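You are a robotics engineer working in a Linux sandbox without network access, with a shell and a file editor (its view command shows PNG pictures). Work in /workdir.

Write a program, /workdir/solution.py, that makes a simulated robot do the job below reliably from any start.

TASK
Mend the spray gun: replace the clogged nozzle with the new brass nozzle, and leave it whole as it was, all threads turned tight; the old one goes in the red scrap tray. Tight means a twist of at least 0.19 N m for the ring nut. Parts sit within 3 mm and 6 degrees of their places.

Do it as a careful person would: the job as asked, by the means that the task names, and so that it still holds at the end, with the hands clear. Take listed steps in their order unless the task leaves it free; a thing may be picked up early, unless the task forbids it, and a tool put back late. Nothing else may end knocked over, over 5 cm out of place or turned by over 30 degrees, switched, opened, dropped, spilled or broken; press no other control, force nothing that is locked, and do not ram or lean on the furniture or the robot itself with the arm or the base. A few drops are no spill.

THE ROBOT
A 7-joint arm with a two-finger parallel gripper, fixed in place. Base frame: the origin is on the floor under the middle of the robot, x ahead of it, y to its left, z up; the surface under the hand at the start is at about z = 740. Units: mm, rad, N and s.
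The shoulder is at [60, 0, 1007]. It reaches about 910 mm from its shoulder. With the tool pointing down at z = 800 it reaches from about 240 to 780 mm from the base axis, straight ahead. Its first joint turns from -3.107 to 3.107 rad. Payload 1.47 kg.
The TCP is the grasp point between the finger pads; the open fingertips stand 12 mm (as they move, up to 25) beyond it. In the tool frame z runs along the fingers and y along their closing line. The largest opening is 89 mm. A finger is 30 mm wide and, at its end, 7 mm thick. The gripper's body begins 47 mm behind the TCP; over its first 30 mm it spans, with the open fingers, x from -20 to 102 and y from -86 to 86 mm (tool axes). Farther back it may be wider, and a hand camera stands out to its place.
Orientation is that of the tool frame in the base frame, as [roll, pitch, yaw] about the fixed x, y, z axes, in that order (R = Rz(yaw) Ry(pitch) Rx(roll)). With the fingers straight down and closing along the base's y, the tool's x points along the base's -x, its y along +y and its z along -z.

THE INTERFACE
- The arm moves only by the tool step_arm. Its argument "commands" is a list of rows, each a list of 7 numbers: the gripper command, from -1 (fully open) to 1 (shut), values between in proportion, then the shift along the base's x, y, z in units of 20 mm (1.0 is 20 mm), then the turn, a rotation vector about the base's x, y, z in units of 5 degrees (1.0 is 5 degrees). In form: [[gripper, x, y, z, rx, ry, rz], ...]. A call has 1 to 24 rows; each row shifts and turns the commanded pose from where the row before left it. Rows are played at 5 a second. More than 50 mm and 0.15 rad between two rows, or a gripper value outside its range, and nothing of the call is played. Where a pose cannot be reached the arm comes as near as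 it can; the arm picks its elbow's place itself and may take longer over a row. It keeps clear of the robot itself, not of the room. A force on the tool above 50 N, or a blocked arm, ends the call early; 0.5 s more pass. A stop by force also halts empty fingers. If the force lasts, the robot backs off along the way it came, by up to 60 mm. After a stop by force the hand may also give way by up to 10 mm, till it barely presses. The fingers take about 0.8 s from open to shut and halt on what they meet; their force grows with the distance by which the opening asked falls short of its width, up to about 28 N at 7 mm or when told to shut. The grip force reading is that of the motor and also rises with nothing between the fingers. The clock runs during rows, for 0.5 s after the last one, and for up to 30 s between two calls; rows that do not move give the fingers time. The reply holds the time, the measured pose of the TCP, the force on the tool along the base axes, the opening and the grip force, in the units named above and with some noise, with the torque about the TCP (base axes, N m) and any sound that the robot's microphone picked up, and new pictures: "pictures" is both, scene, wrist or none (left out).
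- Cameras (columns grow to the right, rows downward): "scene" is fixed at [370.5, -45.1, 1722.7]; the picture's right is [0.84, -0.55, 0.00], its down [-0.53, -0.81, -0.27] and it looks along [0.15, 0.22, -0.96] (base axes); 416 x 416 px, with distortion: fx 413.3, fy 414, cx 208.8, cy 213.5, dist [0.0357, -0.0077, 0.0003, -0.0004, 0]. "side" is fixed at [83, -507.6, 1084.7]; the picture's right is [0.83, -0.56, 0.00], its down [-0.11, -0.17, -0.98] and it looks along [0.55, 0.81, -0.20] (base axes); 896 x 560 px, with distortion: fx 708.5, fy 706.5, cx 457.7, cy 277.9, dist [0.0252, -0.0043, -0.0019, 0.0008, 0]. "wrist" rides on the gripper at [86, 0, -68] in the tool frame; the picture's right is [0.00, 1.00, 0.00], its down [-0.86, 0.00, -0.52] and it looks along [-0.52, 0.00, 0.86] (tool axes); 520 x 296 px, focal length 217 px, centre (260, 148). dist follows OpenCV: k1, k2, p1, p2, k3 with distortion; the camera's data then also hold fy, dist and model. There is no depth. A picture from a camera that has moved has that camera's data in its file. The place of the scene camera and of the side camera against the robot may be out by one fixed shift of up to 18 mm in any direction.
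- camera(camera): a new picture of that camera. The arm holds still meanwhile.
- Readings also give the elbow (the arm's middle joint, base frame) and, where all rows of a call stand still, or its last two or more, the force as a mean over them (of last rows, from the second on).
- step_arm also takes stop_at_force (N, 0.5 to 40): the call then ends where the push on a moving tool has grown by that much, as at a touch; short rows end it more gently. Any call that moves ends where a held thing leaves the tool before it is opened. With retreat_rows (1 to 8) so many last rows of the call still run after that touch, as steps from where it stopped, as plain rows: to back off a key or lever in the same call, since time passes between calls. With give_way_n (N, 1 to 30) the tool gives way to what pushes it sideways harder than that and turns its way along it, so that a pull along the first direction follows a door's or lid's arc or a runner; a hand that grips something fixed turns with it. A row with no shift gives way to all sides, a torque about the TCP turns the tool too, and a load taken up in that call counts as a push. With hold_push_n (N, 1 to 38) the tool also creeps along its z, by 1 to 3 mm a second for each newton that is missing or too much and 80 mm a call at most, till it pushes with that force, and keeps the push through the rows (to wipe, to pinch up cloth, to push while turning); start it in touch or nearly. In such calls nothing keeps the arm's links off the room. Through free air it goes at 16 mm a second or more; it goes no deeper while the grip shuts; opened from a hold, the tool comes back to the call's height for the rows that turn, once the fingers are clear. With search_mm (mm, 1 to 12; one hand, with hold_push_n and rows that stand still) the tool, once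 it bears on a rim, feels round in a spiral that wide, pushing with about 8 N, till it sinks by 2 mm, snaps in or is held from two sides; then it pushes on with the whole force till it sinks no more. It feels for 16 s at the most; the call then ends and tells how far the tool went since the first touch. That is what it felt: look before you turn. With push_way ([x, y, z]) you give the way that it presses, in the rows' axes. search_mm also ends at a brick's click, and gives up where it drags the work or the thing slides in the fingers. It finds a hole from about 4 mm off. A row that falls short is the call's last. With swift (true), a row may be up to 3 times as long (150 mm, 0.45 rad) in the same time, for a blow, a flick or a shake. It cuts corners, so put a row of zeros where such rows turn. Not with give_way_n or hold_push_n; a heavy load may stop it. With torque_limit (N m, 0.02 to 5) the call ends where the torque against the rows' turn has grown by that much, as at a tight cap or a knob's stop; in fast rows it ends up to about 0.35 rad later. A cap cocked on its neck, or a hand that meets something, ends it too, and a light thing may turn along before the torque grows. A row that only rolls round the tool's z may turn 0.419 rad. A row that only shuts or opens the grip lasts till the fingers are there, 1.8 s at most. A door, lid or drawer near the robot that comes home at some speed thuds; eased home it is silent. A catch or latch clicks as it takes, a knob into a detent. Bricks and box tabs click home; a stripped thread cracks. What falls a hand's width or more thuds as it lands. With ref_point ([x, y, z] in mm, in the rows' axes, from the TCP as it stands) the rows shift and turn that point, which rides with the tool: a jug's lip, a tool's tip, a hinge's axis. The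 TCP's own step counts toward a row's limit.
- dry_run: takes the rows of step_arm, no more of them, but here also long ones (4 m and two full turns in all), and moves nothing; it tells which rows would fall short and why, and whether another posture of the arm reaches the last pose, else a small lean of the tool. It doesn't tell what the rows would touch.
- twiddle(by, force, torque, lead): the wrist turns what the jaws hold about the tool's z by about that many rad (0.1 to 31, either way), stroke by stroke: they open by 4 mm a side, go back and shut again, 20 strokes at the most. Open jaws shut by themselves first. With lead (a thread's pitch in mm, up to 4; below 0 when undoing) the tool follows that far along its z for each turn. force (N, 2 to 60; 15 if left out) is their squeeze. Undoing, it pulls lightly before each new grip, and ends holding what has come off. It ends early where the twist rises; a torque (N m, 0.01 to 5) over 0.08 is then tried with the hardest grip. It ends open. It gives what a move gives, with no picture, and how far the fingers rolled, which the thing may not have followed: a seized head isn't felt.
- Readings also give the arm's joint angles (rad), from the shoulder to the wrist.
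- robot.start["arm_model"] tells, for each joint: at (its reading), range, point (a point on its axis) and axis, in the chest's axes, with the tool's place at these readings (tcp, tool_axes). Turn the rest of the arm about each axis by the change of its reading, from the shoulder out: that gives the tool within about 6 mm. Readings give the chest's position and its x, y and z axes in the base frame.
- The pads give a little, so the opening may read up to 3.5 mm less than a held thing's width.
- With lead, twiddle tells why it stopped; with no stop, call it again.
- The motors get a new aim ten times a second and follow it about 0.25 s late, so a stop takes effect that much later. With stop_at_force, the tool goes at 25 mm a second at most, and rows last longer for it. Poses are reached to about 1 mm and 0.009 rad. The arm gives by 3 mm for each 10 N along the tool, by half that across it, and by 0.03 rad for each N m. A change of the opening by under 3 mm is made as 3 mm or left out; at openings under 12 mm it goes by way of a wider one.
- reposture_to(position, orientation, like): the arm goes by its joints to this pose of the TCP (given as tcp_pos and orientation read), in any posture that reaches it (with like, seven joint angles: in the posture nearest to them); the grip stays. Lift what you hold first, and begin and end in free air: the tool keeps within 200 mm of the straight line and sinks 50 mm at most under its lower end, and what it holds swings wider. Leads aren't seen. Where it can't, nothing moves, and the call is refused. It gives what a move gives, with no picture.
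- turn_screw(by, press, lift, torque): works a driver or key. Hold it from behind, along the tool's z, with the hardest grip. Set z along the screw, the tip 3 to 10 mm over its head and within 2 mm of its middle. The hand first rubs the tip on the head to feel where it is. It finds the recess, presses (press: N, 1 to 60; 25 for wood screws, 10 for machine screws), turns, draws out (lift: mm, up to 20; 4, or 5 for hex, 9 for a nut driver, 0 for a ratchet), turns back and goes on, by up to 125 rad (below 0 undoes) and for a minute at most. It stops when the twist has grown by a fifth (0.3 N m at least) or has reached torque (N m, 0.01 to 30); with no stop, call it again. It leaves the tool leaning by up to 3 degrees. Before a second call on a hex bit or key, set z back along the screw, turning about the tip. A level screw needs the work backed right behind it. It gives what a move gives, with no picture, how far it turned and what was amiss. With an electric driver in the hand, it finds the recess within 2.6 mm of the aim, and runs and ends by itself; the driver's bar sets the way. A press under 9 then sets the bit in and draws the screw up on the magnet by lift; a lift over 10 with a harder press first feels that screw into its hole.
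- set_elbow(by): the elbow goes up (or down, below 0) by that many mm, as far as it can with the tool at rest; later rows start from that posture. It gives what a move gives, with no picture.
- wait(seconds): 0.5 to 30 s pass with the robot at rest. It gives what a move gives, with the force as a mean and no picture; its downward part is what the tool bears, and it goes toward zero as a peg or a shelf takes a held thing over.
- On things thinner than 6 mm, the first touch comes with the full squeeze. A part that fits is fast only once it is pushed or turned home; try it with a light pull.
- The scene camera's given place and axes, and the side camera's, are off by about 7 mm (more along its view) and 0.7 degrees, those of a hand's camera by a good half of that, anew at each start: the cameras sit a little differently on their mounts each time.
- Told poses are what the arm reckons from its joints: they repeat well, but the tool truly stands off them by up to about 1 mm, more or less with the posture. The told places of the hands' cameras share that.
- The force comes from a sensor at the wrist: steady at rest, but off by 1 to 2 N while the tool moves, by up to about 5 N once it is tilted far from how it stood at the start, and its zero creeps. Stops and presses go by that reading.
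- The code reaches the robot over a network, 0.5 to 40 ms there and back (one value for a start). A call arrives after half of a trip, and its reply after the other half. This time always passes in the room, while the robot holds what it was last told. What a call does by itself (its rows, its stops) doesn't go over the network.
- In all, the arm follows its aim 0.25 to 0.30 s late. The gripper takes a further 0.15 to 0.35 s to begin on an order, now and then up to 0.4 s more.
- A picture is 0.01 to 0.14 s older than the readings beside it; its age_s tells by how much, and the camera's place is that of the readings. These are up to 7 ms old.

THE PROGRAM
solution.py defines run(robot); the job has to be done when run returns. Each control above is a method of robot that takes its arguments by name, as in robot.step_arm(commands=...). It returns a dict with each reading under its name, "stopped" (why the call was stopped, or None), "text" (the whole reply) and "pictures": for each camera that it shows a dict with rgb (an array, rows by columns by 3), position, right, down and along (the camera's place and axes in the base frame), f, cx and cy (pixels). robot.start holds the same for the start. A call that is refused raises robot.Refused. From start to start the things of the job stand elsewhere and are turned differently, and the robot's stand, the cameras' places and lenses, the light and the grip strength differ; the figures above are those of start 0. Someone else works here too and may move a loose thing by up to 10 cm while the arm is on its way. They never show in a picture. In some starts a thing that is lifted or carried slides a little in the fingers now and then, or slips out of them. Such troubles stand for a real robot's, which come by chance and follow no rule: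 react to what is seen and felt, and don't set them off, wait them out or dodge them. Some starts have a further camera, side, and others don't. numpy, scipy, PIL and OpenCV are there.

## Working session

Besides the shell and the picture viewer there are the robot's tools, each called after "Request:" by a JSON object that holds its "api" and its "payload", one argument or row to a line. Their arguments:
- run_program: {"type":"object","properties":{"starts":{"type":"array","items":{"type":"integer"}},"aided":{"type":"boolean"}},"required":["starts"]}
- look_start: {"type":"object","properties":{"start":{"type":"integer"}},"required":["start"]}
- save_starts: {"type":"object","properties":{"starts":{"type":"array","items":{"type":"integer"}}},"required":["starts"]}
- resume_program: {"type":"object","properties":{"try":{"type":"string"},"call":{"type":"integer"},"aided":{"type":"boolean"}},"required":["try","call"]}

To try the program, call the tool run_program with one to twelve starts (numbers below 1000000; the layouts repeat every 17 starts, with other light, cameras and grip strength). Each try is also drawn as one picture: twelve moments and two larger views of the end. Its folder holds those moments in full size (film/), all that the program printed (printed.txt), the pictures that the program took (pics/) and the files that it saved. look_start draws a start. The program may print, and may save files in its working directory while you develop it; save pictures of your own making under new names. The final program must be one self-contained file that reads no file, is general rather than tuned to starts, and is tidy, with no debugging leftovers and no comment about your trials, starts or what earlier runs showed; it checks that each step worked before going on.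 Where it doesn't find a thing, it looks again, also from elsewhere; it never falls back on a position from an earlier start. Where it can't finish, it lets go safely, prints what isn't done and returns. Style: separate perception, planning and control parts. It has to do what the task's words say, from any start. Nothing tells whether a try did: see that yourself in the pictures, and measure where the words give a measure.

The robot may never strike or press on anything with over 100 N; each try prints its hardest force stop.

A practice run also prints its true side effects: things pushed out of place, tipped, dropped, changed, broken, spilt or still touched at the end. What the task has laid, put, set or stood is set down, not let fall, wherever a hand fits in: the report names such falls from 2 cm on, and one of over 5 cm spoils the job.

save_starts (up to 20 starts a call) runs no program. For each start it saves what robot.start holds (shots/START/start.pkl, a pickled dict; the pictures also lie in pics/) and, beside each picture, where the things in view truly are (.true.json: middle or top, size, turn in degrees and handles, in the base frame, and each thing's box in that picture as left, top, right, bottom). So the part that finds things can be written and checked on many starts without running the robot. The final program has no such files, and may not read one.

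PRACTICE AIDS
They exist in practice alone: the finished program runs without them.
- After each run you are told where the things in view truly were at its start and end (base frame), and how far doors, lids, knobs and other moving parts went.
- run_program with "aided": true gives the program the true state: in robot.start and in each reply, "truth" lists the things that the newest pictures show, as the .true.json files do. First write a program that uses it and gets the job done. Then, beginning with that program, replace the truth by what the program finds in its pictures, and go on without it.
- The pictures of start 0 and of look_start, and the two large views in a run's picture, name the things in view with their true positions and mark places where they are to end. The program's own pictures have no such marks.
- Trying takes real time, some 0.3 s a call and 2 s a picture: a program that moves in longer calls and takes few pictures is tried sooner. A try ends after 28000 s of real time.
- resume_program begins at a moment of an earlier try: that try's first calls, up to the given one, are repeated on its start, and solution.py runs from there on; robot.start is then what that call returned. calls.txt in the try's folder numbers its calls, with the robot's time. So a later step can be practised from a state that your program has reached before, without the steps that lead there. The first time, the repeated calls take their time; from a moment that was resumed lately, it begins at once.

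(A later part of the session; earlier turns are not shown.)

```bash
cd /workdir && cat src/00_head.py src/10_models.py src/11_things.py
```

```text
"""Mend the spray gun: swap its clogged nozzle for the new brass one.

The head comes apart from the top: ring nut (threaded), air cap (loose), nozzle
(a plain stem in a bore).  All places come from the cameras.  The hand camera is
first calibrated on the bench top; solid models of the parts are then fitted to
its pictures.  Units are mm, rad, N and N m, in the robot's base frame.

Parts of this file: geometry, models, perception, planning, control, the job.
"""
import contextlib
import copy
import dataclasses
import functools
import itertools
import math
from dataclasses import dataclass

import cv2
import numpy as np
from scipy import ndimage, optimize
from scipy.spatial.transform import Rotation

# ============================================================================
# Geometry
# ============================================================================

UP = np.array([0.0, 0.0, 1.0])
SHOULDER = np.array([60.0, 0.0, 1007.0])


class Trouble(Exception):
    """A step can't be finished."""


def wrap(angle, period=2 * math.pi):
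    return (angle + period / 2) % period - period / 2


def unit(vector):
    return vector / np.maximum(np.linalg.norm(vector, axis=-1, keepdims=True), 1e-9)


def heading(angle):
    return np.array([math.cos(angle), math.sin(angle), 0.0])


def bearing(vector):
    return math.atan2(vector[1], vector[0])


def turn(rotvec):
    return cv2.Rodrigues(np.asarray(rotvec, float))[0]


def rotvec_of(matrix):
    return Rotation.from_matrix(matrix).as_rotvec()


def at_height(point, z):
    return np.array([point[0], point[1], z], float)


def flat_distance(a, b):
    return math.hypot(a[0] - b[0], a[1] - b[1])


def azimuth(point):
    return bearing(point - SHOULDER)


def radius_of(points):
    """The distance from the arm's upright axis."""
    return np.linalg.norm(np.asarray(points)[..., :2] - SHOULDER[:2], axis=-1)


@dataclass
class Pose:
    """A frame: its origin p and the matrix R whose columns are its axes."""
    p: np.ndarray
    R: np.ndarray

    @staticmethod
    def upright(p, yaw=0.0):
        return Pose(np.array(p, float), turn(yaw * UP))

    def apply(self, points):
        return np.asarray(points, float) @ self.R.T + self.p

    def undo(self, points):
        return (np.asarray(points, float) - self.p) @ self.R

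    def __mul__(self, other):
        return Pose(self.apply(other.p), self.R @ other.R)

    def inverse(self):
        return Pose(-self.p @ self.R, self.R.T)

    def shifted(self, offset):
        return Pose(self.p + offset, self.R)

    @property
    def yaw(self):
        return bearing(self.R[:, 0])

    @property
    def axis(self):
        return self.R[:, 2]

    @property
    def lean(self):
        """The angle between the frame's z axis and the vertical."""
        return math.acos(np.clip(self.R[2, 2], -1, 1))


def tool_axes(yaw, tilt=0.0):
    """Fingers down and the camera's side towards `yaw`; `tilt` raises the camera's side."""
    return turn(yaw * UP) @ np.diag([1.0, -1.0, -1.0]) @ turn([0.0, tilt, 0.0])


def yaw_and_tilt(axes):
    yaw = math.atan2(axes[0, 1], -axes[1, 1])
    return yaw, math.atan2(axes[:, 2] @ heading(yaw), -axes[2, 2])


# ============================================================================
# Models
# ============================================================================

def circle(radius, z, spacing):
    """Points, tangents and outward directions around the z axis."""
    angles = np.linspace(0, 2 * math.pi, max(12, int(6.3 * radius / spacing)), endpoint=False)
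    out = np.column_stack([np.cos(angles), np.sin(angles), 0 * angles])
    return radius * out + z * UP, np.cross(UP, out), out


class Solid:
    """A simple solid of one colour, within the box low..high of its own frame `place`."""

    def __init__(self, colour, low, high, place):
        self.colour, self.low, self.high = colour, np.array(low, float), np.array(high, float)
        self.place = place or Pose.upright((0, 0, 0))

    def raised(self, by):
        solid = copy.copy(self)
        solid.place = self.place.shifted(by * UP)
        return solid

    def gap(self, points):
        """Signed distance from the solid, near enough, of points in its own frame.  A mere edge has no body."""
        return np.full(points.shape[:-1], np.inf)

    def hides(self, points, eye, margin):
        """Whether the solid, grown by `margin`, lies between each point and the eye."""
        way = eye - points + 1e-9
        first, second = (self.low - margin - points) / way, (self.high + margin - points) / way
        enter = np.maximum(np.minimum(first, second).max(-1), 0)
        leave = np.minimum(np.maximum(first, second).min(-1), 1)
        hidden = enter < leave
        shares = enter[hidden, None] + (leave - enter)[hidden, None] * np.linspace(0.02, 0.98, 25)
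        along = points[hidden, None] + shares[..., None] * way[hidden, None]
        hidden[hidden] = (self.gap(along) < margin).any(-1)
        return hidden


class Block(Solid):
    """A box whose edges are rounded with the radius `fillet`."""

    def __init__(self, colour, middle, size, pitch=0.0, fillet=0.0):
        half = np.array(size, float) / 2
        super().__init__(colour, -half, half, Pose(np.array(middle, float), turn([0, pitch, 0])))
        self.fillet = fillet

    def gap(self, points):
        beyond = np.abs(points) - self.high + self.fillet
        return np.linalg.norm(np.maximum(beyond, 0), axis=-1) + np.minimum(beyond.max(-1), 0) - self.fillet

    def outline(self, eye, spacing):
        """Rows of point, tangent and outward direction along the outline seen from `eye`."""
        rows = []
        for k, (s, t) in itertools.product(range(3), itertools.product((-1, 1), repeat=2)):
            along, first, second = np.eye(3)[k], s * np.eye(3)[k - 1], t * np.eye(3)[k - 2]
            middle = (first + second) * self.high
            if ((eye - middle) @ first) * ((eye - middle) @ second) < 0:
                out = unit(np.cross(along, eye - middle))
                middle += self.fillet * (out * np.sign(out @ (first + second)) - first - second)
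                count, reach = math.ceil(2 * self.high[k] / spacing), 0.92 * self.high[k] - self.fillet / 2
                rows += [[middle + share * reach * along, along, first + second]
                         for share in (np.arange(count) + 0.5) / count * 2 - 1]
        return np.array(rows).reshape(-1, 3, 3)


class Turned(Solid):
    """A solid of revolution: `profile` lists (radius, z) upwards."""

    def __init__(self, colour, profile, place=None):
        self.profile = np.array(profile, float)
        radius = self.profile[:, 0].max()
        super().__init__(colour, (-radius, -radius, profile[0][1]), (radius, radius, profile[-1][1]), place)

    def gap(self, points):
        radius, z = np.hypot(points[..., 0], points[..., 1]), points[..., 2]
        aside = radius - np.interp(z, self.profile[:, 1], self.profile[:, 0])
        beyond = np.maximum(self.low[2] - z, z - self.high[2])
        return np.hypot(np.maximum(aside, 0), np.maximum(beyond, 0)) + np.minimum(np.maximum(aside, beyond), 0)

    def outline(self, eye, spacing):
        """Rows of point, tangent and outward direction along the outline seen from `eye`."""
        steps = np.diff(self.profile, axis=0)
        normals = np.vstack([[0, -1], unit(steps[:, ::-1] * [1, -1]), [0, 1]])
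        rows = []
        for (radius, z), below, above in zip(self.profile, normals, normals[1:]):
            if below[0] * above[1] - below[1] * above[0] > 0:
                points, tangents, out = circle(radius, z, spacing)
                faces = [n[0] * out + n[1] * UP for n in (below, above)]
                rim = ((eye - points) * faces[0]).sum(1) * ((eye - points) * faces[1]).sum(1) < 0
                rows += list(np.stack([points, tangents, faces[0] + faces[1]], 1)[rim])
        for (radius, z), step, (n_out, n_up) in zip(self.profile, steps, normals[1:]):
            cosine = (radius * n_out + (z - eye[2]) * n_up) / (n_out * math.hypot(*eye[:2]) + 1e-9)
            count = round(np.linalg.norm(step) / spacing)
            for side in (-1, 1) if abs(cosine) < 1 else ():
                out = heading(bearing(eye) + side * math.acos(cosine))
                along = step[0] * out + step[1] * UP
                rows += [[radius * out + z * UP + (k + 0.5) / count * along, unit(along), n_out * out + n_up * UP]
                         for k in range(count)]
        return np.array(rows).reshape(-1, 3, 3)


class Rim(Solid):
    """A round edge in a face that looks up, or down with `facing` = -1."""

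    def __init__(self, colour, radius, middle, facing=1):
        place = Pose(np.array(middle, float), np.diag([1.0, facing, facing]))
        super().__init__(colour, (0, 0, 0), (0, 0, 0), place)
        self.radius = radius

    def outline(self, eye, spacing):
        return np.stack(circle(self.radius, 0.0, min(spacing, 2.0)), 1) if eye[2] > 0 else np.zeros((0, 3, 3))


@dataclass(eq=False)
class Model:
    """A thing made of solids; its origin is the middle of its foot."""
    name: str
    solids: list
    spacing: float = 2.0

    def gap(self, pose, points):
        return np.min([s.gap((pose * s.place).undo(points)) for s in self.solids], axis=0)

    def hides(self, pose, points, eye, margin):
        hidden = np.zeros(len(points), bool)
        for solid in self.solids:
            frame = pose * solid.place
            hidden |= solid.hides(frame.undo(points), frame.undo(eye), margin)
        return hidden

    def outline(self, pose, eye):
        """Points, tangents, outward directions and colours of the edges that can be seen from `eye`."""
        parts, colours = [], []
        for solid in self.solids:
            frame = pose * solid.place
            rows = solid.outline(frame.undo(eye), self.spacing) @ frame.R.T
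            rows[:, 0] += frame.p
            parts.append(rows)
            colours += [solid.colour] * len(rows)
        rows = np.concatenate(parts)
        seen = ~self.hides(pose, rows[:, 0], eye, -0.3)
        return rows[seen, 0], rows[seen, 1], rows[seen, 2], np.array(colours)[seen]


BENCH_GUESS = 740.0   # the bench's height until it is measured
HEAD_TOP = 156.0      # the face of the gun's head, above the bench
TRAY_FLOOR = 4.0
PITCH = 3.0           # of the ring nut's right-hand thread

# The gun's origin lies on the bench under the head's axis, and its x axis runs along the handle.
PLATE = Block("green", (40, 0, 8.9), (229, 103, 9.7))
GUN = Model("spray gun", [
    PLATE,
    Turned("plain", [(28.3, 14), (28.3, 40)]),
    Turned("plain", [(17.2, 40), (17.2, 92), (22.6, 104), (22.6, 132), (25, 136), (25, 142), (20.1, 142),
                     (20.1, HEAD_TOP)]),
    Turned("plain", [(19.1, 15), (19.1, 62), (20.9, 62), (20.9, 66)],
           Pose(107.7 * UP, turn([0, -math.pi / 2, 0]))),
    Block("plain", (68.6, 0, 56.1), (115, 21.4, 32.7), pitch=0.192),
    Block("red", (60, 0, 102.9), (92, 16.2, 4.7), pitch=0.22)], spacing=4.0)
BORE = Model("bore", [Rim("black", 8.1, (0, 0, HEAD_TOP))])
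AIR_INLET = Model("air inlet", [Block("brass", (140, 0, 42), (40, 20, 20))])

TRAY = Model("scrap tray", [Block("red", (0, 0, 12), (115, 96, 24))], spacing=5.0)
TRAY_SHELL = Model("scrap tray", [Block("red", (0, 0, TRAY_FLOOR / 2), (115, 96, TRAY_FLOOR)),
                                  *(Block("red", (side * 54.5, 0, 12), (6, 96, 24)) for side in (-1, 1)),
                                  *(Block("red", (0, side * 45, 12), (115, 6, 24)) for side in (-1, 1))])
BOARD = Model("spares board", [Block("plain", (0, 0, 4.3), (110, 80, 8.6)), Block("plain", (0, 0, 11.5), (90, 44, 23)),
                               Rim("black", 8.2, (25, 0, 23)), Rim("black", 8.2, (-25, 0, 23))], spacing=5.0)

NOZZLE_PROFILE = [(7.6, 0), (7.6, 10), (10.8, 11), (10.8, 24), (4.8, 36)]


@dataclass(eq=False)
class Part:
    """A part of the gun's head.  Its origin is the middle of its foot, its z axis points up on the gun."""
    model: Model
    colour: str
    width: float          # across the jaws
    height: float
    seat: float           # the height of its foot above the bench when it sits on the gun
    bare: float           # how much of it stays free below the fingertips
    foot_room: float = 1.5  # the least that does
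    entry: float = 0.0    # how far above its seat it comes to rest when it is only set on
    keyed: bool = False   # whether it has to be in line with the gun's handle

    @property
    def name(self):
        return self.model.name

    @property
    def hold(self):
        """The height of the TCP above its foot when it is held upright."""
        return self.bare + fingertip_reach(self.width)

    def middle(self, pose):
        return pose.apply(self.height / 2 * UP)

    def on_gun(self, gun):
        return gun.shifted(self.seat * UP)

    def lowest(self, pose):
        """The height of its lowest point."""
        rims = np.vstack([self.model.solids[0].profile, [4.0, self.height]])
        return pose.p[2] + (rims[:, 1] * math.cos(pose.lean) - rims[:, 0] * math.sin(pose.lean)).min()

    def resting(self, axes, spot):
        """Its pose with these axes when it rests on `spot`, with its middle straight above that."""
        pose = Pose(spot - self.height / 2 * axes[:, 2], axes)
        return pose.shifted((spot[2] - self.lowest(pose)) * UP)


RING = Part(Model("ring nut", [Turned("black", [(27.4, 0.5), (27.4, 17), (25.6, 17.5), (25.6, 22)]),
                               Rim("plain", 25.7, (0, 0, 22)), Rim("plain", 17.4, (0, 0, 22)),
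                               Rim("plain", 21.0, (0, 0, 0.5), facing=-1)], spacing=2.5),
            "black", width=55.5, height=22.0, seat=142.0, bare=2.0, entry=11.5)
CAP = Part(Model("air cap", [Turned("blue", [(19.6, 0), (19.6, 3.7), (16, 3.7), (16, 22), (15.6, 23.6)]),
                             Block("blue", (12.1, 0, 28.1), (5.1, 9.1, 14.2), fillet=1.4),
                             Block("blue", (-12.1, 0, 28.1), (5.1, 9.1, 14.2), fillet=1.4),
                             Rim("plain", 15.7, (0, 0, 23.6)), Rim("plain", 8.1, (0, 0, 23.6))]),
           "blue", width=32.5, height=36.0, seat=HEAD_TOP, bare=7.0, foot_room=5.0, keyed=True)
OLD_NOZZLE = Part(Model("clogged nozzle", [Turned("beige", NOZZLE_PROFILE), Rim("plain", 4.9, (0, 0, 36))], 1.5),
                  "changed", width=22.0, height=36.0, seat=144.0, bare=14.0)
NEW_NOZZLE = Part(Model("brass nozzle", [Turned("brass", NOZZLE_PROFILE), Rim("plain", 4.9, (0, 0, 36)),
                                         Rim("plain", 2.8, (0, 0, 36))], spacing=1.5),
                  "brass", width=22.0, height=36.0, seat=144.0, bare=14.0)


def gun_with(parts):
    """The gun with these parts on its head."""
    shown = [part for part in parts if part in (CAP, RING) or CAP not in parts]
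    solids = [solid.raised(part.seat) for part in shown for solid in part.model.solids]
    return Model(GUN.name, GUN.solids + (solids or BORE.solids), GUN.spacing)


def fingertip_reach(width):
    """How far the fingertips stand beyond the TCP at this opening; they swing on 55 mm links."""
    return math.sqrt(55.0 ** 2 - (width / 2 - 9.0) ** 2) - 29.8


def fingers(width):
    tip = fingertip_reach(width)
    return Model("fingers", [Block("black", (0, side * (width / 2 + thick / 2), tip - back - 20), (30, thick, 40))
                             for side in (-1, 1) for thick, back in ((8, 0), (13, 15), (34, 42))])
```

```bash
cd /workdir && cat src/20_view.py src/22_fit.py src/23_find.py
```

```text
# ============================================================================
# Perception
# ============================================================================

class View:
    """A picture with its camera.  `mount` corrects the told place of the hand camera."""

    def __init__(self, picture, tool=None, width=None):
        self.rgb = np.asarray(picture["rgb"], np.float32)[..., :3]
        axes = np.column_stack([picture[k] for k in ("right", "down", "along")]).astype(float)
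        self.told = Pose(np.array(picture["position"], float), Rotation.from_matrix(axes).as_matrix())
        self.camera = self.told
        self.focal = np.array([picture["f"], picture.get("fy", picture["f"])], float)
        self.centre = np.array([picture["cx"], picture["cy"]], float) - 0.5
        self.radial = np.array(picture.get("dist", (0.0, 0.0)), float)[:2]
        self.size = np.array(self.rgb.shape[1::-1])
        self.tool, self.width = tool, width
        self.colours = Colours(self.rgb)

    def remount(self, mount):
        self.camera = self.told * mount
        return self

    def project(self, points):
        local = self.camera.undo(points)
        xy = local[..., :2] / np.maximum(local[..., 2:], 1.0)
        if self.radial.any():
            r2 = np.minimum((xy ** 2).sum(-1, keepdims=True), 2.0)
            xy = xy * (1 + self.radial[0] * r2 + self.radial[1] * r2 ** 2)
        return xy * self.focal + self.centre

    def rays(self, pixels):
        xy = (np.asarray(pixels, float) - self.centre) / self.focal
        r2 = (xy ** 2).sum(-1, keepdims=True)
        xy = xy / (1 + self.radial[0] * r2 + self.radial[1] * r2 ** 2)
        return np.concatenate([xy, np.ones_like(r2)], -1) @ self.camera.R.T

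    def on_level(self, pixels, z):
        """Where the pixels' rays meet the level plane at height z."""
        rays = self.rays(pixels)
        return self.camera.p + rays * (z - self.camera.p[2]) / np.minimum(rays[..., 2:], -0.02)

    def clear(self):
        """The pixels that the robot's own fingers don't cover."""
        covered = np.zeros(self.rgb.shape[:2], np.uint8)
        for block in fingers(self.width).solids if self.tool else ():
            corners = (self.tool * block.place).apply(list(itertools.product(*zip(block.low, block.high))))
            cv2.fillConvexPoly(covered, cv2.convexHull(self.project(corners).astype(np.int32)), 1)
        return ~grown(covered, 3)

    def shows(self, pixels, margin=2):
        return ((pixels >= margin) & (pixels <= self.size - 1 - margin)).all(-1)


def sample(image, pixels):
    """Bilinear values of an image at an array of pixels; zero outside it."""
    flat = np.asarray(pixels, np.float32).reshape(-1, 2)
    count = len(flat)
    rows = np.resize(flat, (count // 1024 + 1, 1024, 2)) if count > 1024 else flat[None]
    values = cv2.remap(image, rows, None, cv2.INTER_LINEAR, borderMode=cv2.BORDER_CONSTANT)
    return values.reshape((-1,) + image.shape[2:])[:count].reshape(pixels.shape[:-1] + image.shape[2:])


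def disc(radius):
    return cv2.getStructuringElement(cv2.MORPH_ELLIPSE, (2 * radius + 1, 2 * radius + 1))


def opened(mask, radius):
    return cv2.morphologyEx(mask.astype(np.uint8), cv2.MORPH_OPEN, disc(radius)) > 0


def grown(mask, radius):
    return cv2.dilate(mask.astype(np.uint8), disc(radius)) > 0


def ramp(value, low, high):
    return np.clip((value - low) / (high - low), 0, 1).astype(np.float32)


class Colours:
    """Soft colour classes (0 to 1) of a picture, relative to the bench's wood in it."""

    def __init__(self, rgb):
        self.log = np.log(cv2.GaussianBlur(rgb, (0, 0), 0.7) + 10)
        red, green, blue = np.moveaxis(self.log, -1, 0)
        warm, yellow, light = red - green, green - blue, self.log.mean(-1)
        likely = (warm > 0.02) & (warm < 0.45) & (yellow > 0.12) & (yellow < 0.65) & (light > 4.2)
        if likely.mean() < 0.02:
            likely = np.ones_like(likely)
        warm, yellow, light = (c - np.median(c[likely]) for c in (warm, yellow, light))
        self.green = ramp(warm, -0.25, -0.40) * ramp(yellow, -0.42, -0.32)
        self.blue = ramp(yellow, -0.48, -0.64) * ramp(warm, -0.25, -0.42)
        self.red = ramp(warm, 0.28, 0.48) * ramp(yellow, 0.05, -0.10)
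        self.brass = ramp(yellow, 0.14, 0.36) * ramp(warm, -0.22, -0.12)
        self.black = ramp(light, -0.85, -1.25) * (1 - self.blue) * (1 - self.brass) * (1 - self.red)
        self.beige = ramp(np.abs(warm + 0.04), 0.30, 0.20) * ramp(np.abs(yellow + 0.08), 0.38, 0.28) * (1 - self.black)
        self.changed = np.zeros_like(light)
        self.wood = (ramp(np.abs(warm), 0.22, 0.14) * ramp(yellow, -0.24, -0.16)
                     * ramp(yellow, 0.32, 0.22) * ramp(light, -1.0, -0.75))


def mark_changes(view, earlier, level):
    """Marks the beige things in a view that an earlier one from the same place doesn't show.  Shadows count little."""
    pixels = np.dstack(np.meshgrid(np.arange(view.size[0]), np.arange(view.size[1])))
    before = earlier.project(view.on_level(pixels, level))
    valid = view.clear & (sample(earlier.clear.astype(np.float32), before) > 0.99) & earlier.shows(before, 6)
    change = cv2.GaussianBlur(view.colours.log - sample(earlier.colours.log, before), (0, 0), 1.0)
    change -= np.median(change[valid], axis=0)
    change -= cv2.GaussianBlur(np.clip(change, -0.08, 0.08) * valid[..., None], (0, 0), 15)
    lighter = change.mean(-1)
    size = np.max([lighter, -0.4 * lighter, 1.5 * np.ptp(change, axis=-1)], axis=0)
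    view.colours.changed = ramp(cv2.GaussianBlur(size, (0, 0), 1.2), 0.06, 0.16) * valid * view.colours.beige
    return view


class EdgeEvidence:
    """For the outline points of a posed model in one view: how much edge there is at each offset."""

    def __init__(self, model, pose, view, screens, reach):
        eye = view.camera.p
        points, tangents, outward, colours = model.outline(pose, eye)
        self.total = len(points)
        seen = view.shows(view.project(points))
        if view.tool is not None:
            screens = [*screens, (fingers(view.width), view.tool)]
        for other, place in screens:
            seen &= ~other.hides(place, points, eye, 1.0)
        self.view, self.points, colours = view, points[seen], colours[seen]
        self.pixels = view.project(self.points)
        side = unit(np.cross(tangents[seen], eye - self.points))
        side *= np.sign((side * outward[seen]).sum(1, keepdims=True))
        self.normals = unit(view.project(self.points + side) - self.pixels)
        offsets = np.arange(-reach - 3, reach + 3.1, 0.5)
        line = self.pixels[:, None] + offsets[:, None] * self.normals[:, None]
        self.offsets = offsets[6:-6]
        self.strength = np.zeros((len(line), len(self.offsets)))
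        if len(line):
            self.strength = self.steps(line) * self.colour_gate(line, colours) * view.shows(line[:, 6:-6], 1)

    def steps(self, line):
        """Changes along the lines, with colour counting more than brightness."""
        rgb = ndimage.gaussian_filter1d(sample(self.view.rgb, line), 1.2, axis=1)
        change = (rgb[:, 7:-5] - rgb[:, 5:-7]) / (ndimage.uniform_filter1d(rgb, 12, axis=1)[:, 6:-6] + 20)
        grey = change.mean(-1, keepdims=True)
        power = grey[..., 0] ** 2 + 3 * ((change - grey) ** 2).sum(-1)
        crest = power / (ndimage.maximum_filter1d(power, 9, axis=1) + 1e-9)
        return power / (power + 0.07 ** 2) * crest ** 2

    def colour_gate(self, line, colours):
        """High where a solid's colour lies inside the offset and not outside it, where the bench is beige too."""
        gate = np.full((len(line), len(self.offsets)), 0.5)
        for colour in set(colours) - {"plain"}:
            mine = colours == colour
            share = sample(getattr(self.view.colours, colour), line[mine])
            inside = np.maximum(share[:, :-12], share[:, 3:-9])
            outside = np.minimum(share[:, 12:], share[:, 9:-3]) * (0.55 if colour == "beige" else 1)
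            gate[mine] = 0.08 + 0.92 * np.clip(1.5 * (inside - outside), 0, 1)
        return gate

    def shift(self, moved_points):
        return ((self.view.project(moved_points) - self.pixels) * self.normals).sum(-1)

    def pull(self, at, blur):
        """The offsets that the edges near `at` draw the points to, and the trust in them."""
        weights = self.strength * np.exp(-0.5 * ((self.offsets - at[:, None]) / blur) ** 2)
        mass = weights.sum(1) + 1e-9
        return (weights * self.offsets).sum(1) / mass, mass / (mass + 1.0)

    def support(self):
        return self.strength[:, np.abs(self.offsets) <= 0.5].max(1) if len(self.points) else np.zeros(0)


@dataclass
class Fit:
    pose: Pose
    support: float   # how well the outline in view lies on edges of the right colour, 0 to 1
    seen: float      # the share of the outline that is in view


def freedom(shift=(0, 0, 0), swing=(0, 0, 0), axes=np.eye(3)):
    """The ways in which a pose may be off: one row of shift and rotation vector for each spread given."""
    ways = np.kron(np.eye(2), axes.T) * np.array([*shift, *swing], float)[:, None]
    return ways[ways.any(1)]


def fit_model(model, start, views, ways, reach=10, screens=(), pivot=18.0):
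    """Moves a model from `start`, in the given ways, till its outline lies on the edges in the views."""
    centre = start.apply(pivot * UP)

    def posed(amounts):
        twist = amounts @ ways
        rotation = turn(twist[3:])
        return Pose(centre + twist[:3] + rotation @ (start.p - centre), rotation @ start.R)

    amounts = np.zeros(len(ways))
    for span in (reach, max(reach / 2, 4), 3, 3):
        pose = posed(amounts)
        evidence = [EdgeEvidence(model, pose, view, screens, math.ceil(span)) for view in views]
        evidence = [e for e in evidence if len(e.points)]
        if not evidence:
            return Fit(start, 0.0, 0.0)
        nudges = [posed(amounts + 0.01 * way) * pose.inverse() for way in np.eye(len(ways))]
        slopes = [np.column_stack([e.shift(nudge.apply(e.points)) / 0.01 for nudge in nudges]) for e in evidence]
        step = np.zeros(len(ways))
        for blur in np.geomspace(span / 2, max(span / 6, 0.8), 10):
            matrix, vector = np.eye(len(ways)), -amounts
            for e, slope in zip(evidence, slopes):
                target, trust = e.pull(slope @ step, blur)
                weighted = slope.T * trust / blur
                matrix, vector = matrix + weighted @ slope, vector + weighted @ target
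            step = np.linalg.solve(matrix, vector)
        amounts = amounts + step
    return rate(model, posed(amounts), views, screens)


def rate(model, pose, views, screens=()):
    evidence = [EdgeEvidence(model, pose, view, screens, 3) for view in views]
    support = np.concatenate([e.support() for e in evidence])
    return Fit(pose, support.sum() / (len(support) + 5), len(support) / max(sum(e.total for e in evidence), 1))


SLIDING = freedom(shift=(8, 8, 0), swing=(0, 0, 0.1))


def colour_map(views, chart, colour, z):
    """For each cell of the level z, the share of the views that see this colour there."""
    layers = np.array([chart.lay_out(view, [getattr(view.colours, colour) * view.clear, view.clear], z)
                       for view in views])
    return layers[:, 0].sum(0) / np.maximum(layers[:, 1].sum(0), 1)


def likely_places(views, colour, z, footprint, size, turns=1, least=0.3):
    """Poses on the level z, best first, where a footprint is filled with a colour and its surroundings are not."""
    cell = 5.0 if size > 100 else 3.0
    chart = Chart(SHOULDER + (330, 0, 0), 1600, cell)
    seen = colour_map(views, chart, colour, z)
    steps = np.arange(-(size / 2 + 30) // cell, (size / 2 + 30) // cell + 1.5) * cell
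    x, y = np.meshgrid(steps - steps.mean(), steps - steps.mean())
    yaws, scores = np.arange(turns) * math.pi / turns, []
    for yaw in yaws:
        inside = footprint(x * math.cos(yaw) + y * math.sin(yaw), y * math.cos(yaw) - x * math.sin(yaw))
        around = grown(inside, round(24 / cell)) & ~grown(inside, round(11 / cell))
        scores.append(cv2.filter2D(seen, -1, inside / inside.sum() - around / around.sum()))
    best = np.max(scores, axis=0) * (radius_of(chart.xy) > 200) * (radius_of(chart.xy) < 830)
    rows, columns = np.nonzero((best > least) & (best == ndimage.maximum_filter(best, round(size / cell))))
    return [Pose.upright(chart.points((column, row), z), yaws[np.argmax([score[row, column] for score in scores])])
            for row, column in sorted(zip(rows, columns), key=lambda place: -best[place])]


def rectangle(block):
    return lambda x, y: (abs(x) < block.high[0]) & (abs(y) < block.high[1])


def best_fit(model, starts, views, ways, least, **options):
    """The best of the fits from several starting poses, or None if even that is poor."""
    fits = [fit_model(model, start, views, ways, **options) for start in starts]
    return max((fit for fit in fits if fit.support >= least), key=lambda fit: fit.support, default=None)


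def find_gun(views, level, least=0.3):
    places = likely_places(views, "green", level + 12, rectangle(PLATE), 250, turns=24, least=0.2)
    starts = [Pose.upright(at_height(place.p - PLATE.place.p[0] * heading(place.yaw + half), level), place.yaw + half)
              for place in places[:3] for half in (0, math.pi)]
    return best_fit(GUN, starts, views, SLIDING, least)


def find_tray(views, bench):
    places = likely_places(views, "red", bench.level + 14, rectangle(TRAY.solids[0]), 150, turns=18)
    return best_fit(TRAY, bench.keep(places, 100)[:3], views, SLIDING, 0.35)


def find_board(views, bench):
    """The spares board has the bench's colour, so it is found by its two holes."""
    places = likely_places(views, "black", bench.level + 23, lambda x, y: np.hypot(abs(x) - 25, y) < 7, 66, turns=24)
    return best_fit(BOARD, bench.keep(places, 60)[:6], views, SLIDING, 0.38, reach=6)


def find_scrap(view, tray):
    """The spot in the red tray that has the old nozzle's colour and size, or None."""
    x, y = np.meshgrid(np.arange(-48, 49), np.arange(-39, 40))
    points = tray.apply(np.dstack([x, y, np.full(x.shape, 18)]))
    filled = ndimage.uniform_filter(sample(view.colours.beige * view.clear, view.project(points)), 17, mode="constant")
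    dbg("scrap", round(float(filled.max()), 2))
    return at_height(points[filled > 0.9 * filled.max()].mean(0), tray.p[2]) if filled.max() > 0.55 else None


def part_spots(part, views, bench):
    """Spots on the bench, likeliest first, where there is something of a part's colour and size."""
    radius = 0.42 * part.width
    places = likely_places(views, part.colour, bench.level + 14, lambda x, y: np.hypot(x, y) < radius, 2.4 * radius)
    return sorted((place.p for place in bench.keep(places, 70)), key=lambda spot: bench.inside(spot) < 0)


def resting_axes(part):
    """The ways in which a part may come to rest: on its foot, upside down, and on its side."""
    eighths = np.arange(8) * math.pi / 4
    spins = [turn(angle * UP) for angle in (eighths[:4] if part.keyed else [0.0])]
    ends = [np.eye(3)] + ([turn([0, math.pi, 0])] if part in (RING, CAP) else [])
    side = turn([0, math.radians(101 if part is CAP else 90), 0])
    return [axes @ spin for axes in ends + [turn(yaw * UP) @ side for yaw in eighths] for spin in spins]


def around(spot, radius):
    """A spot and six more round it."""
    return [spot] + [spot + radius * heading(k * math.pi / 3) for k in range(6)]


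def find_part(part, spots, views, screens):
    """Fits a loose part near the spots."""
    starts = [part.resting(axes, spot) for spot in spots for axes in resting_axes(part)]
    ways = freedom(shift=(6, 6, 4), swing=(0.04, 0.04, 0.3))
    return best_fit(part.model, starts, views, ways, 0.3, screens=screens, pivot=part.height / 2)


def head_poses(part, gun):
    """The ways in which a part may come to rest on the gun's head, other than on its seat."""
    seat, face = part.on_gun(gun), gun.p + HEAD_TOP * UP
    if part in (CAP, RING):
        spins = [turn(k * math.pi / 4 * UP) for k in range(4 if part.keyed else 1)]
        return [Pose(seat.p + higher * UP, turn(lean) @ spin) for spin in spins for higher in (0, 12, 24, 34)
                for lean in around(0 * UP, 0.25)[:7 if higher else 1]]
    return ([part.resting(axes, spot) for spot in around(face, 13) for axes in resting_axes(part)]
            + [part.resting(turn([0, math.pi, 0]), face - 7 * UP)])


def find_on_head(part, gun, views, screens):
    """Fits a part on the gun's head.  Any pose but its seat has to fit clearly better."""
    spin, options = 0.2 * part.keyed, dict(screens=screens, pivot=part.height / 2)
    seated = best_fit(part.model, [part.on_gun(gun)], views, freedom((3, 3, 4), (0.03, 0.03, spin)), 0.3, **options)
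    least = seated.support + 0.04 if seated else 0.3
    ways = freedom((4, 4, 4), (0.1, 0.1, 0.3))
    return best_fit(part.model, head_poses(part, gun), views, ways, least, **options) or seated


def find_in_jaws(part, in_hand, view):
    """Fits an upright part in the jaws, down which it may have slid."""
    starts = [(view.tool * in_hand).shifted(-lower * UP) for lower in (0, 4, 8, 12)]
    ways = freedom(shift=(0.5, 0.7, 2), swing=(0, 0, 0.05 if part.keyed else 0), axes=view.tool.R)
    return best_fit(part.model, starts, [view], ways, 0.2, reach=6, pivot=part.height / 2)
```

```bash
cd /workdir && cat src/30_plan.py src/40_arm.py
```

```text
# ============================================================================
# Planning
# ============================================================================

ROLL_LIMIT = 2.25     # of the camera's side, from the outward direction
WRIST = 247.0         # the wrist's distance behind the TCP
HOVER = 50.0          # the hand looks from this far behind a grasp
HEAD_HOVER = 232.0    # the TCP's height above the bench when it is over the gun's head
OPENING = 14.0        # how much wider than a part the jaws open
LEAN_SEEN = 0.06      # a smaller lean of a part is within the error of the pictures


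@dataclass
class Grasp:
    tool: Pose
    width: float              # of the part between the jaws
    kind: str = "axial"       # or "turning" or "moving"
    cost: float = 0.0         # how much less it is liked than the best
    extra: float = OPENING    # how much wider the jaws open

    @property
    def opening(self):
        return self.width + self.extra


@dataclass
class Load:
    """A part in the jaws, with its pose in the tool frame."""
    part: Part
    pose: Pose
    grasp: Grasp


def roll_of(tool):
    return wrap(yaw_and_tilt(tool.R)[0] - azimuth(tool.p))


def hand_at(point, roll, tilt=0.0):
    return Pose(np.array(point, float), tool_axes(azimuth(point) + roll, tilt))


def backed_off(tool, by):
    return tool.shifted(-by * tool.axis)


def overreach(tool):
    """By how much a pose lies beyond the arm's reach, judged by the place of the wrist."""
    wrist = backed_off(tool, WRIST).p - SHOULDER
    return math.hypot(math.hypot(*wrist[:2]) - 76 * max(-tool.axis[2], 0), wrist[2]) - 645


def is_reachable(tool, spare=0.0):
    """Whether the arm gets to a pose, with so many mm to spare at its wrist."""
    slant = math.pi - tool.lean
    return (overreach(tool) < 5 - spare and radius_of(backed_off(tool, WRIST).p) > 200 + 70 * slant + spare
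            and abs(roll_of(tool)) < ROLL_LIMIT - 0.4 * slant - spare / 100)


def within_reach(tool):
    """The pose, drawn in towards the robot as far as the arm's reach asks."""
    for _ in range(400):
        if overreach(tool) < -2:
            break
        tool = tool.shifted(-heading(azimuth(tool.p)))
    return tool


def line_of_poses(start, start_roll, goal, step, swing):
    """Poses along a straight line; the hand turns the way round that its wrist allows."""
    sweep = azimuth(goal.p) + roll_of(goal) - azimuth(start.p) - start_roll
    rest = rotvec_of(turn(-sweep * UP) @ goal.R @ start.R.T)
    count = math.ceil(max(np.linalg.norm(goal.p - start.p) / step, (abs(sweep) + np.linalg.norm(rest)) / swing, 1))
    return [Pose(start.p + share * (goal.p - start.p), turn(share * sweep * UP) @ turn(share * rest) @ start.R)
            for share in np.arange(1, count + 1) / count]


def survey_poses(centre, level, side):
    """Five views of the bench around `centre`, from different places and with the hand turned differently."""
    out = azimuth(centre)
    middle = at_height(SHOULDER + np.clip(radius_of(centre) - 50, 380, 520) * heading(out), level + 330)
    return [hand_at(middle + side * aside * heading(out + math.pi / 2), side * roll, math.radians(tilt))
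            for aside, roll, tilt in ((80, 2.25, 20), (0, 1.2, -10), (0, 0, 25), (0, -1.2, -10), (-80, -2.25, 20))]


def is_lying(pose):
    return abs(pose.axis[2]) < 0.7


def is_upright(pose):
    return pose.axis[2] >= 0.7


def righted(axes):
    """The axes after the shortest turn that brings their z upright."""
    return turn(unit(np.cross(axes[:, 2], UP)) * math.acos(np.clip(axes[2, 2], -1, 1))) @ axes


def axial_grasps(part, pose):
    """Grasps from above along the axis of an upright part: the ones with which it goes on the gun."""
    axis = pose.axis if pose.lean > LEAN_SEEN else UP
    lean = turn(np.cross(UP, axis))
    return [Grasp(Pose(part.middle(pose) + (part.hold + higher - part.height / 2) * axis, lean @ tool_axes(yaw)),
                  part.width, cost=2 * higher)
            for higher in (0, 2.5) for yaw in np.arange(36) * math.pi / 18]


def fingertip_corners(tool, width):
    return tool.apply([(x, 0, fingertip_reach(width)) for x in (-15, 15)])


def turning_grasps(part, pose):
    """Grasps from which a quarter turn about the closing line stands a lying part up, or lays a flipped one down.

    The hand leans over the side of the part that is to come up, so that it clears the bench before and after.
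    """
    lying, grasps = is_lying(pose), []
    more = (pose.lean - math.pi / 2) / 2 if lying else 0.0
    for side in [bearing(pose.axis)] if lying else np.arange(12) * math.pi / 6:
        for axes in (tool_axes(side, -math.radians(33) - more), tool_axes(side + math.pi, math.radians(57) + more)):
            tool = backed_off(Pose(part.middle(pose), axes), fingertip_reach(part.width) - 10)
            tool = tool.shifted(max(part.lowest(pose) + 1.3 - fingertip_corners(tool, part.width)[:, 2].min(), 0) * UP)
            short = part.foot_room - pose.undo(fingertip_corners(tool, part.width))[:, 2].min()
            grasps.append(Grasp(tool.shifted(max(short, 0) * lying * heading(side)), part.width, "turning"))
    return grasps


def quarter_turned(axes, tool):
    """A part's axes after the quarter turn that goes with a turning grasp."""
    if abs(axes[2, 2]) < 0.7:
        return righted(axes)
    return turn(unit(np.cross(UP, tool.axis)) * math.pi / 2) @ axes


def moving_grasps(part, pose):
    """Grasps of all kinds with a level closing line, good enough to carry a part to a better place."""
    along, grasps = bearing(pose.axis), []
    lines = [(yaw, part.width) for yaw in ([along] if is_lying(pose) else np.arange(6) * math.pi / 6)]
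    lines += [(along + math.pi / 2, part.height)] if is_lying(pose) and part is not CAP else []
    for (yaw, width), half, tilt, aside, depth in itertools.product(
            lines, (0, math.pi), (0, -20, 20, -36, 36, 55), (0, -5, 5, -10, 10), (9, 6.5, 4)):
        axes = tool_axes(yaw + half, math.radians(tilt))
        tool = Pose(part.middle(pose) - axes @ (aside, 0, fingertip_reach(width) - depth), axes)
        corners = fingertip_corners(tool, width)
        on_flange = part is CAP and pose.undo(corners)[:, 2].min() < part.foot_room
        if corners[:, 2].min() > part.lowest(pose) + 1.3 and not on_flange:
            cost = 12 + 0.4 * abs(aside) + 0.3 * (9 - depth) ** 2 + abs(tilt) / 8 + 6 * (width != part.width)
            grasps.append(Grasp(tool, width, "moving", cost))
    return grasps


@functools.lru_cache(maxsize=None)
def hand_points(width):
    """Points on the outside of the hand and wrist (tool frame), and the room that each should have."""
    tip = fingertip_reach(width)
    finger = [(x, side * (width / 2 + out), tip - back) for x in np.linspace(-15, 15, 7) for side in (-1, 1)
              for out, back in ((0, 0), (4, 0), (8, 0), (13, 15), (20, 32))]
    body = [(x, side * (width / 2 + out), z) for x in (-12, 12) for side in (-1, 1)
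            for out, z in ((28, -30), (46, -52), (36, -72))]
    body += [(x * thick, y, z) for thick, z in ((26, -45), (31, -75), (36, -110), (40, -150))
             for x in (-1, 1) for y in (-50, -25, 0, 25, 50)]
    body += [(x, y, z) for x, z in ((-57, -80), (-57, -118), (72, -72), (97, -56), (113, -87)) for y in (-25, 0, 25)]
    body += [55 * heading(angle) + z * UP for angle in np.arange(8) * math.pi / 4 for z in (-180, -215, -250, -290)]
    return np.array(finger + body, float), np.array([0.0] * len(finger) + [6.0] * len(body))


def forearm_points(tool):
    """Points on the underside of the forearm, which rises from the wrist towards the robot."""
    wrist = backed_off(tool, WRIST).p
    out, across = heading(azimuth(wrist)), heading(azimuth(wrist) + math.pi / 2)
    return np.array([wrist - back * out + aside * across + (0.4 * back - 75) * UP
                     for back in (50, 100, 150) for aside in (-50, 0, 50)])


class Site:
    """What stands where on the bench, and the choice of grasps, free spots and routes among it."""

    def __init__(self):
        self.bench = Bench()
        self.gun = self.tray = self.board = None
        self.mounted = [OLD_NOZZLE, CAP, RING]
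        self.loose = {}
        self.open_depth = None
        self.failed = []      # hand poses that didn't work

    @property
    def level(self):
        return self.bench.level

    def things(self, without=None):
        """Models and poses of everything known."""
        things = [(GUN, self.gun), (AIR_INLET, self.gun), (TRAY_SHELL, self.tray), (BOARD, self.board)]
        things += [(part.model, part.on_gun(self.gun)) for part in self.mounted if part is not without]
        things += [(part.model, pose) for part, pose in self.loose.items() if part is not without]
        return [(model, pose) for model, pose in things if pose is not None]

    def gap(self, points, without=None):
        return np.min([model.gap(pose, points) for model, pose in self.things(without)], axis=0)

    def support(self, spot):
        """The height of whatever lies under a spot: the bench, the tray's floor, the board or the gun's plate."""
        heights = np.arange(0.5, 26.0)
        gaps = [model.gap(pose, at_height(spot, self.level) + heights[:, None] * UP)
                for model, pose in self.things() if model in (GUN, BOARD, TRAY_SHELL)]
        return self.level + heights[np.min(gaps, axis=0) < 0].max(initial=0.0)

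    def unexplained(self, spots, part):
        """Leaves out the spots where something else is known to show a part's colour."""
        others = [(AIR_INLET, self.gun, 15, 42), (GUN, self.gun, 1, 28)]
        others += [(other.model, pose, 5, 12) for other, pose in self.loose.items() if other is not part]
        return [spot for spot in spots
                if all(model.gap(pose, spot + height * UP) > least for model, pose, least, height in others)]

    def is_on_head(self, pose):
        return pose.p[2] > self.level + HEAD_TOP - 30

    def handle_roll(self):
        """The roll that has the camera in line with the gun's handle."""
        return wrap(self.gun.yaw - azimuth(self.gun.p), math.pi)

    def is_seated(self, part, pose, degrees):
        """Whether a part is on its seat; the cap may be turned by so many degrees."""
        seat = part.on_gun(self.gun)
        return (flat_distance(pose.p, seat.p) < 3.0 and abs(pose.p[2] - seat.p[2]) < 2.5 and pose.lean < 0.09
                and (not part.keyed or abs(wrap(pose.yaw - seat.yaw, math.pi)) < math.radians(degrees)))

    def map_open_bench(self):
        """Marks the bench that is free of unknown things, such as the leaflet."""
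        bench = self.bench
        known = self.gap(np.dstack([bench.chart.xy, np.full(bench.top.shape, self.level + 10)])) < 45
        self.open_depth = bench.chart.depth(~opened(~(bench.top & bench.wood | known), 4))

    def room(self, tool, width, without=None, load=None):
        """The hand's least distance from known things, and how far it reaches out over the unknown."""
        points, margins = hand_points(round(width))
        points, margins = np.vstack([tool.apply(points), forearm_points(tool)]), np.pad(margins, (0, 9), "edge")
        height = points[:, 2] - self.level
        gap = min((self.gap(points, without) - margins).min(), height[margins > 0].min() + 8)
        if load is not None:
            size = math.hypot(load.part.width, load.part.height) / 2
            gap = min(gap, self.gap(load.part.middle(tool * load.pose)[None])[0] - size)
        beyond = -self.bench.chart.value(self.open_depth, points) - 0.3 * height
        return gap, beyond[height < 290].max(initial=0.0)

    def merit(self, grasp, part, roll):
        """Higher for a surer grasp with more room, and with less turning from `roll`."""
        tool = grasp.tool
        if not is_reachable(tool) or any(np.linalg.norm(tool.p - other.p) < 5 and np.trace(tool.R.T @ other.R) > 2.9
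                                         for other in self.failed):
            return -math.inf
        gap, overhang = self.room(tool, grasp.opening, part)
        if gap < 0.5:
            return -math.inf
        return 3 * min(gap, 4) + min(gap, 15) - 0.25 * overhang - abs(roll_of(tool) - roll) - grasp.cost

    def has_way_in(self, grasp, part):
        hover = backed_off(grasp.tool, HOVER)
        way = [backed_off(grasp.tool, by) for by in (12, 30)] + [hover.shifted(by * UP) for by in range(0, 200, 30)]
        return all(self.room(tool, grasp.opening, part)[0] > 0.5 for tool in way)

    def ranked(self, grasps, part, roll):
        """The grasps that can be done, best first; where room is short the jaws open less."""
        grasps = grasps + [dataclasses.replace(grasp, cost=grasp.cost + 7, extra=OPENING / 2) for grasp in grasps]
        merits = np.array([self.merit(grasp, part, roll) for grasp in grasps])
        return (grasps[k] for k in np.argsort(-merits) if merits[k] > -math.inf and self.has_way_in(grasps[k], part))

    def grasp(self, part, pose, roll, to_fit):
        """The best grasp of a loose part, or None.  One that is `to_fit` on the gun has to come upright.

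        The cap's turn is measured best with the camera in line with its horns.
        """
        direct = axial_grasps(part, pose) if is_upright(pose) else turning_grasps(part, pose) if to_fit else []
        for grasp in direct if part.keyed and to_fit and is_upright(pose) else ():
            grasp.cost += 12 * abs(math.sin(grasp.tool.yaw - pose.yaw))
            grasp.cost += 12 * (abs(roll_of(part.on_gun(self.gun) * pose.inverse() * grasp.tool)) > 1.9)
        return next(self.ranked(direct + moving_grasps(part, pose), part, roll), None)

    def free_spots(self, near, clear):
        """Spots on the bench, nearest first, with bare wood for `clear` all round them."""
        chart = self.bench.chart
        spots = np.dstack([chart.xy, np.full(chart.xy.shape[:2], self.level)])[::5, ::5].reshape(-1, 3)
        spots = spots[(radius_of(spots) > 340) & (radius_of(spots) < 630) & (self.bench.inside(spots) > clear)]
        spots = spots[(chart.value(self.open_depth, spots) > clear) & (self.gap(spots + 10 * UP) > clear)]
        return spots[np.argsort(np.linalg.norm((spots - near)[:, :2], axis=1))]

    def set_downs(self, load, axes, spot, roll):
        """Ways, best first, to rest a held part on a spot, with these axes turned about the vertical."""
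        tools = [load.part.resting(turn(yaw * UP) @ axes, spot) * load.pose.inverse()
                 for yaw in np.arange(12) * math.pi / 6]
        return self.ranked([Grasp(tool, load.grasp.width) for tool in tools], load.part, roll)

    def can_go_on(self, part, pose):
        """Whether a part at this pose is upright or can be stood up from there, with room to spare."""
        return is_upright(pose) or any(is_reachable(grasp.tool, 25) and self.merit(grasp, part, 0.0) > 20
                                       and self.has_way_in(grasp, part) for grasp in turning_grasps(part, pose))

    def parking(self, load, axes, near, roll):
        """A way to set a held part down on a free spot, with room to go on with it from there."""
        part = load.part
        for clear in (85, 65, 45):
            for spot in self.free_spots(near, clear)[:30]:
                for way in itertools.islice(self.set_downs(load, axes, spot, roll), 4):
                    gap, overhang = self.room(way.tool, way.opening, part)
                    if gap > clear / 7 and overhang < 100 - clear and self.can_go_on(part, way.tool * load.pose):
                        return way
        raise Trouble(f"there is no free spot for the {part.name}")

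    def seating(self, load, roll):
        """The hand pose that has the held part on its seat: turned by `roll`, or with the cap as it was before."""
        seat = load.part.on_gun(self.gun)
        tools = [Pose(seat.p, seat.R @ turn(yaw * UP)) * load.pose.inverse() for yaw in np.arange(180) * math.pi / 90]
        if load.part.keyed:
            return tools[0] if abs(roll_of(tools[0])) < 2.0 else tools[90]
        return min(tools, key=lambda tool: abs(roll_of(tool) - roll))

    def route(self, start, start_roll, goal, width, load):
        """Up, across and down again, no higher than the things on the way ask for."""
        ceiling = max(self.level + 275, start.p[2], goal.p[2])
        for height in np.append(np.arange(max(start.p[2], goal.p[2]), ceiling, 25), ceiling):
            first, second = (within_reach(Pose(at_height(end.p, height), end.R)) for end in (start, goal))
            rooms = np.array([self.room(tool, width, load=load)
                              for tool in line_of_poses(first, start_roll, second, 20, 0.25)[:-1] or [first]])
            if rooms[:, 0].min() > 10 and rooms[:, 1].max() < 25:
                break
        return [first, second, goal]


# ============================================================================
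# Control
# ============================================================================

GIVE = np.array([0.2, 0.2, 0.3])   # how far the arm gives for each newton


class Arm:
    """Moves the hand through absolute poses, and keeps the latest readings."""

    def __init__(self, robot):
        self.robot = robot
        self.jaws = -1.0
        self.mount = Pose.upright((0, 0, 0))
        self.tare = np.zeros(4)
        self.read(robot.start)
        self.aim = self.tool

    def read(self, reply):
        self.reply = reply
        axes = Rotation.from_euler("xyz", reply["orientation"]).as_matrix()
        self.tool = Pose(np.array(reply["tcp_pos"], float), axes)
        self.force = np.array(reply["force"], float) - self.tare[:3]
        self.twist = reply["moment"][2] - self.tare[3]
        self.width = reply["width"]

    @property
    def roll(self):
        """The hand's turn from the outward direction, counted on past half a turn as the wrist is."""
        wrist = -self.reply["joint angles"][6]
        return wrist + wrap(roll_of(self.aim) - wrist)

    def rows(self, poses):
        return [[self.jaws, *((new.p - old.p) / 20).tolist(), *(np.degrees(rotvec_of(new.R @ old.R.T)) / 5).tolist()]
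                for old, new in zip([self.aim, *poses], poses)]

    def play(self, poses, **options):
        """Goes through the poses, one row each, in whole tenths of a mm.  Returns whether there was no stop."""
        poses = [Pose(self.aim.p + np.round(pose.p - self.aim.p, 1), pose.R) for pose in poses]
        for first in range(0, len(poses), 24):
            batch = poses[first:first + 24]
            self.read(self.robot.step_arm(commands=self.rows(batch), **options))
            if self.reply["stopped"]:
                self.aim = self.tool
                return False
            self.aim = batch[-1]
        return True

    def move(self, *goals, step=32.0, **options):
        poses, roll = [self.aim], self.roll
        for goal in goals:
            poses += line_of_poses(poses[-1], roll, goal, step, 0.14)
            roll = roll_of(goal)
        return self.play(poses[1:], **options)

    def feel(self, goal, force=3.0):
        """Moves slowly till the goal or a touch.  Returns whether it touched."""
        start, way = self.aim.p, unit(goal.p - self.aim.p)
        touched = not self.move(goal, step=3.0, stop_at_force=force)
        if touched:
            self.aim = Pose(start + way * ((self.tool.p - start) @ way), goal.R)
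        return touched

    def is_at(self, pose):
        return np.linalg.norm(self.tool.p - pose.p) < 1.6 and np.linalg.norm(rotvec_of(pose.R @ self.tool.R.T)) < 0.02

    def settle(self):
        """In free air, makes up for what is left between the aim and the hand's place."""
        goal = self.aim
        if not self.is_at(goal):
            self.rest()
        if not self.is_at(goal):
            dbg("SETTLE", self.tool.p - goal.p, np.degrees(rotvec_of(goal.R @ self.tool.R.T)))
            self.aim = self.tool
            self.play([goal])

    def search(self):
        """Feels round in a spiral, pushing lightly, till the held part sinks into its place."""
        if self.play([self.aim] * 2, hold_push_n=5, search_mm=6, push_way=[0, 0, -1]):
            self.aim = self.tool.shifted(-GIVE * self.force * UP)

    def zero_force(self):
        self.tare = self.tare + [*self.force, self.twist]
        self.read(self.reply)

    def comply(self, push=0.0):
        """Goes along with something fixed that the jaws hold, till it only presses down on it with `push`."""
        excess = self.force - push * UP
        if np.linalg.norm(excess) > 2.0:
            self.play([self.aim.shifted(GIVE * excess)])

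    def spin(self, angle, rate=0.4, lead=0.0, **options):
        """Turns the hand about the vertical, anticlockwise from above, and rises by `lead` for each turn."""
        count = math.ceil(abs(angle) / rate)
        return self.play([Pose(self.aim.p + lead * part / math.tau * UP, turn(part * UP) @ self.aim.R)
                          for part in np.arange(1, count + 1) * angle / count], **options)

    def open(self, width):
        jaws = float(np.clip(1 - 2 * width / 89, -1, 1))
        if jaws != self.jaws:
            self.jaws = jaws
            self.play([self.aim])

    def shut(self):
        self.open(0)

    def holds(self, width):
        return self.jaws == 1 and self.reply["finger_force"] > 8 and abs(self.width - width) < 0.12 * width + 2

    def rest(self):
        """Stands still, for steady readings."""
        self.play([self.aim] * 2)

    def look(self):
        self.play([self.aim], pictures="wrist")
        return View(self.reply["pictures"]["wrist"], self.tool, self.width).remount(self.mount)

    def overview(self):
        return View(self.robot.camera(camera="scene")["pictures"]["scene"])

    def raise_elbow(self):
        self.read(self.robot.set_elbow(by=150))
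```

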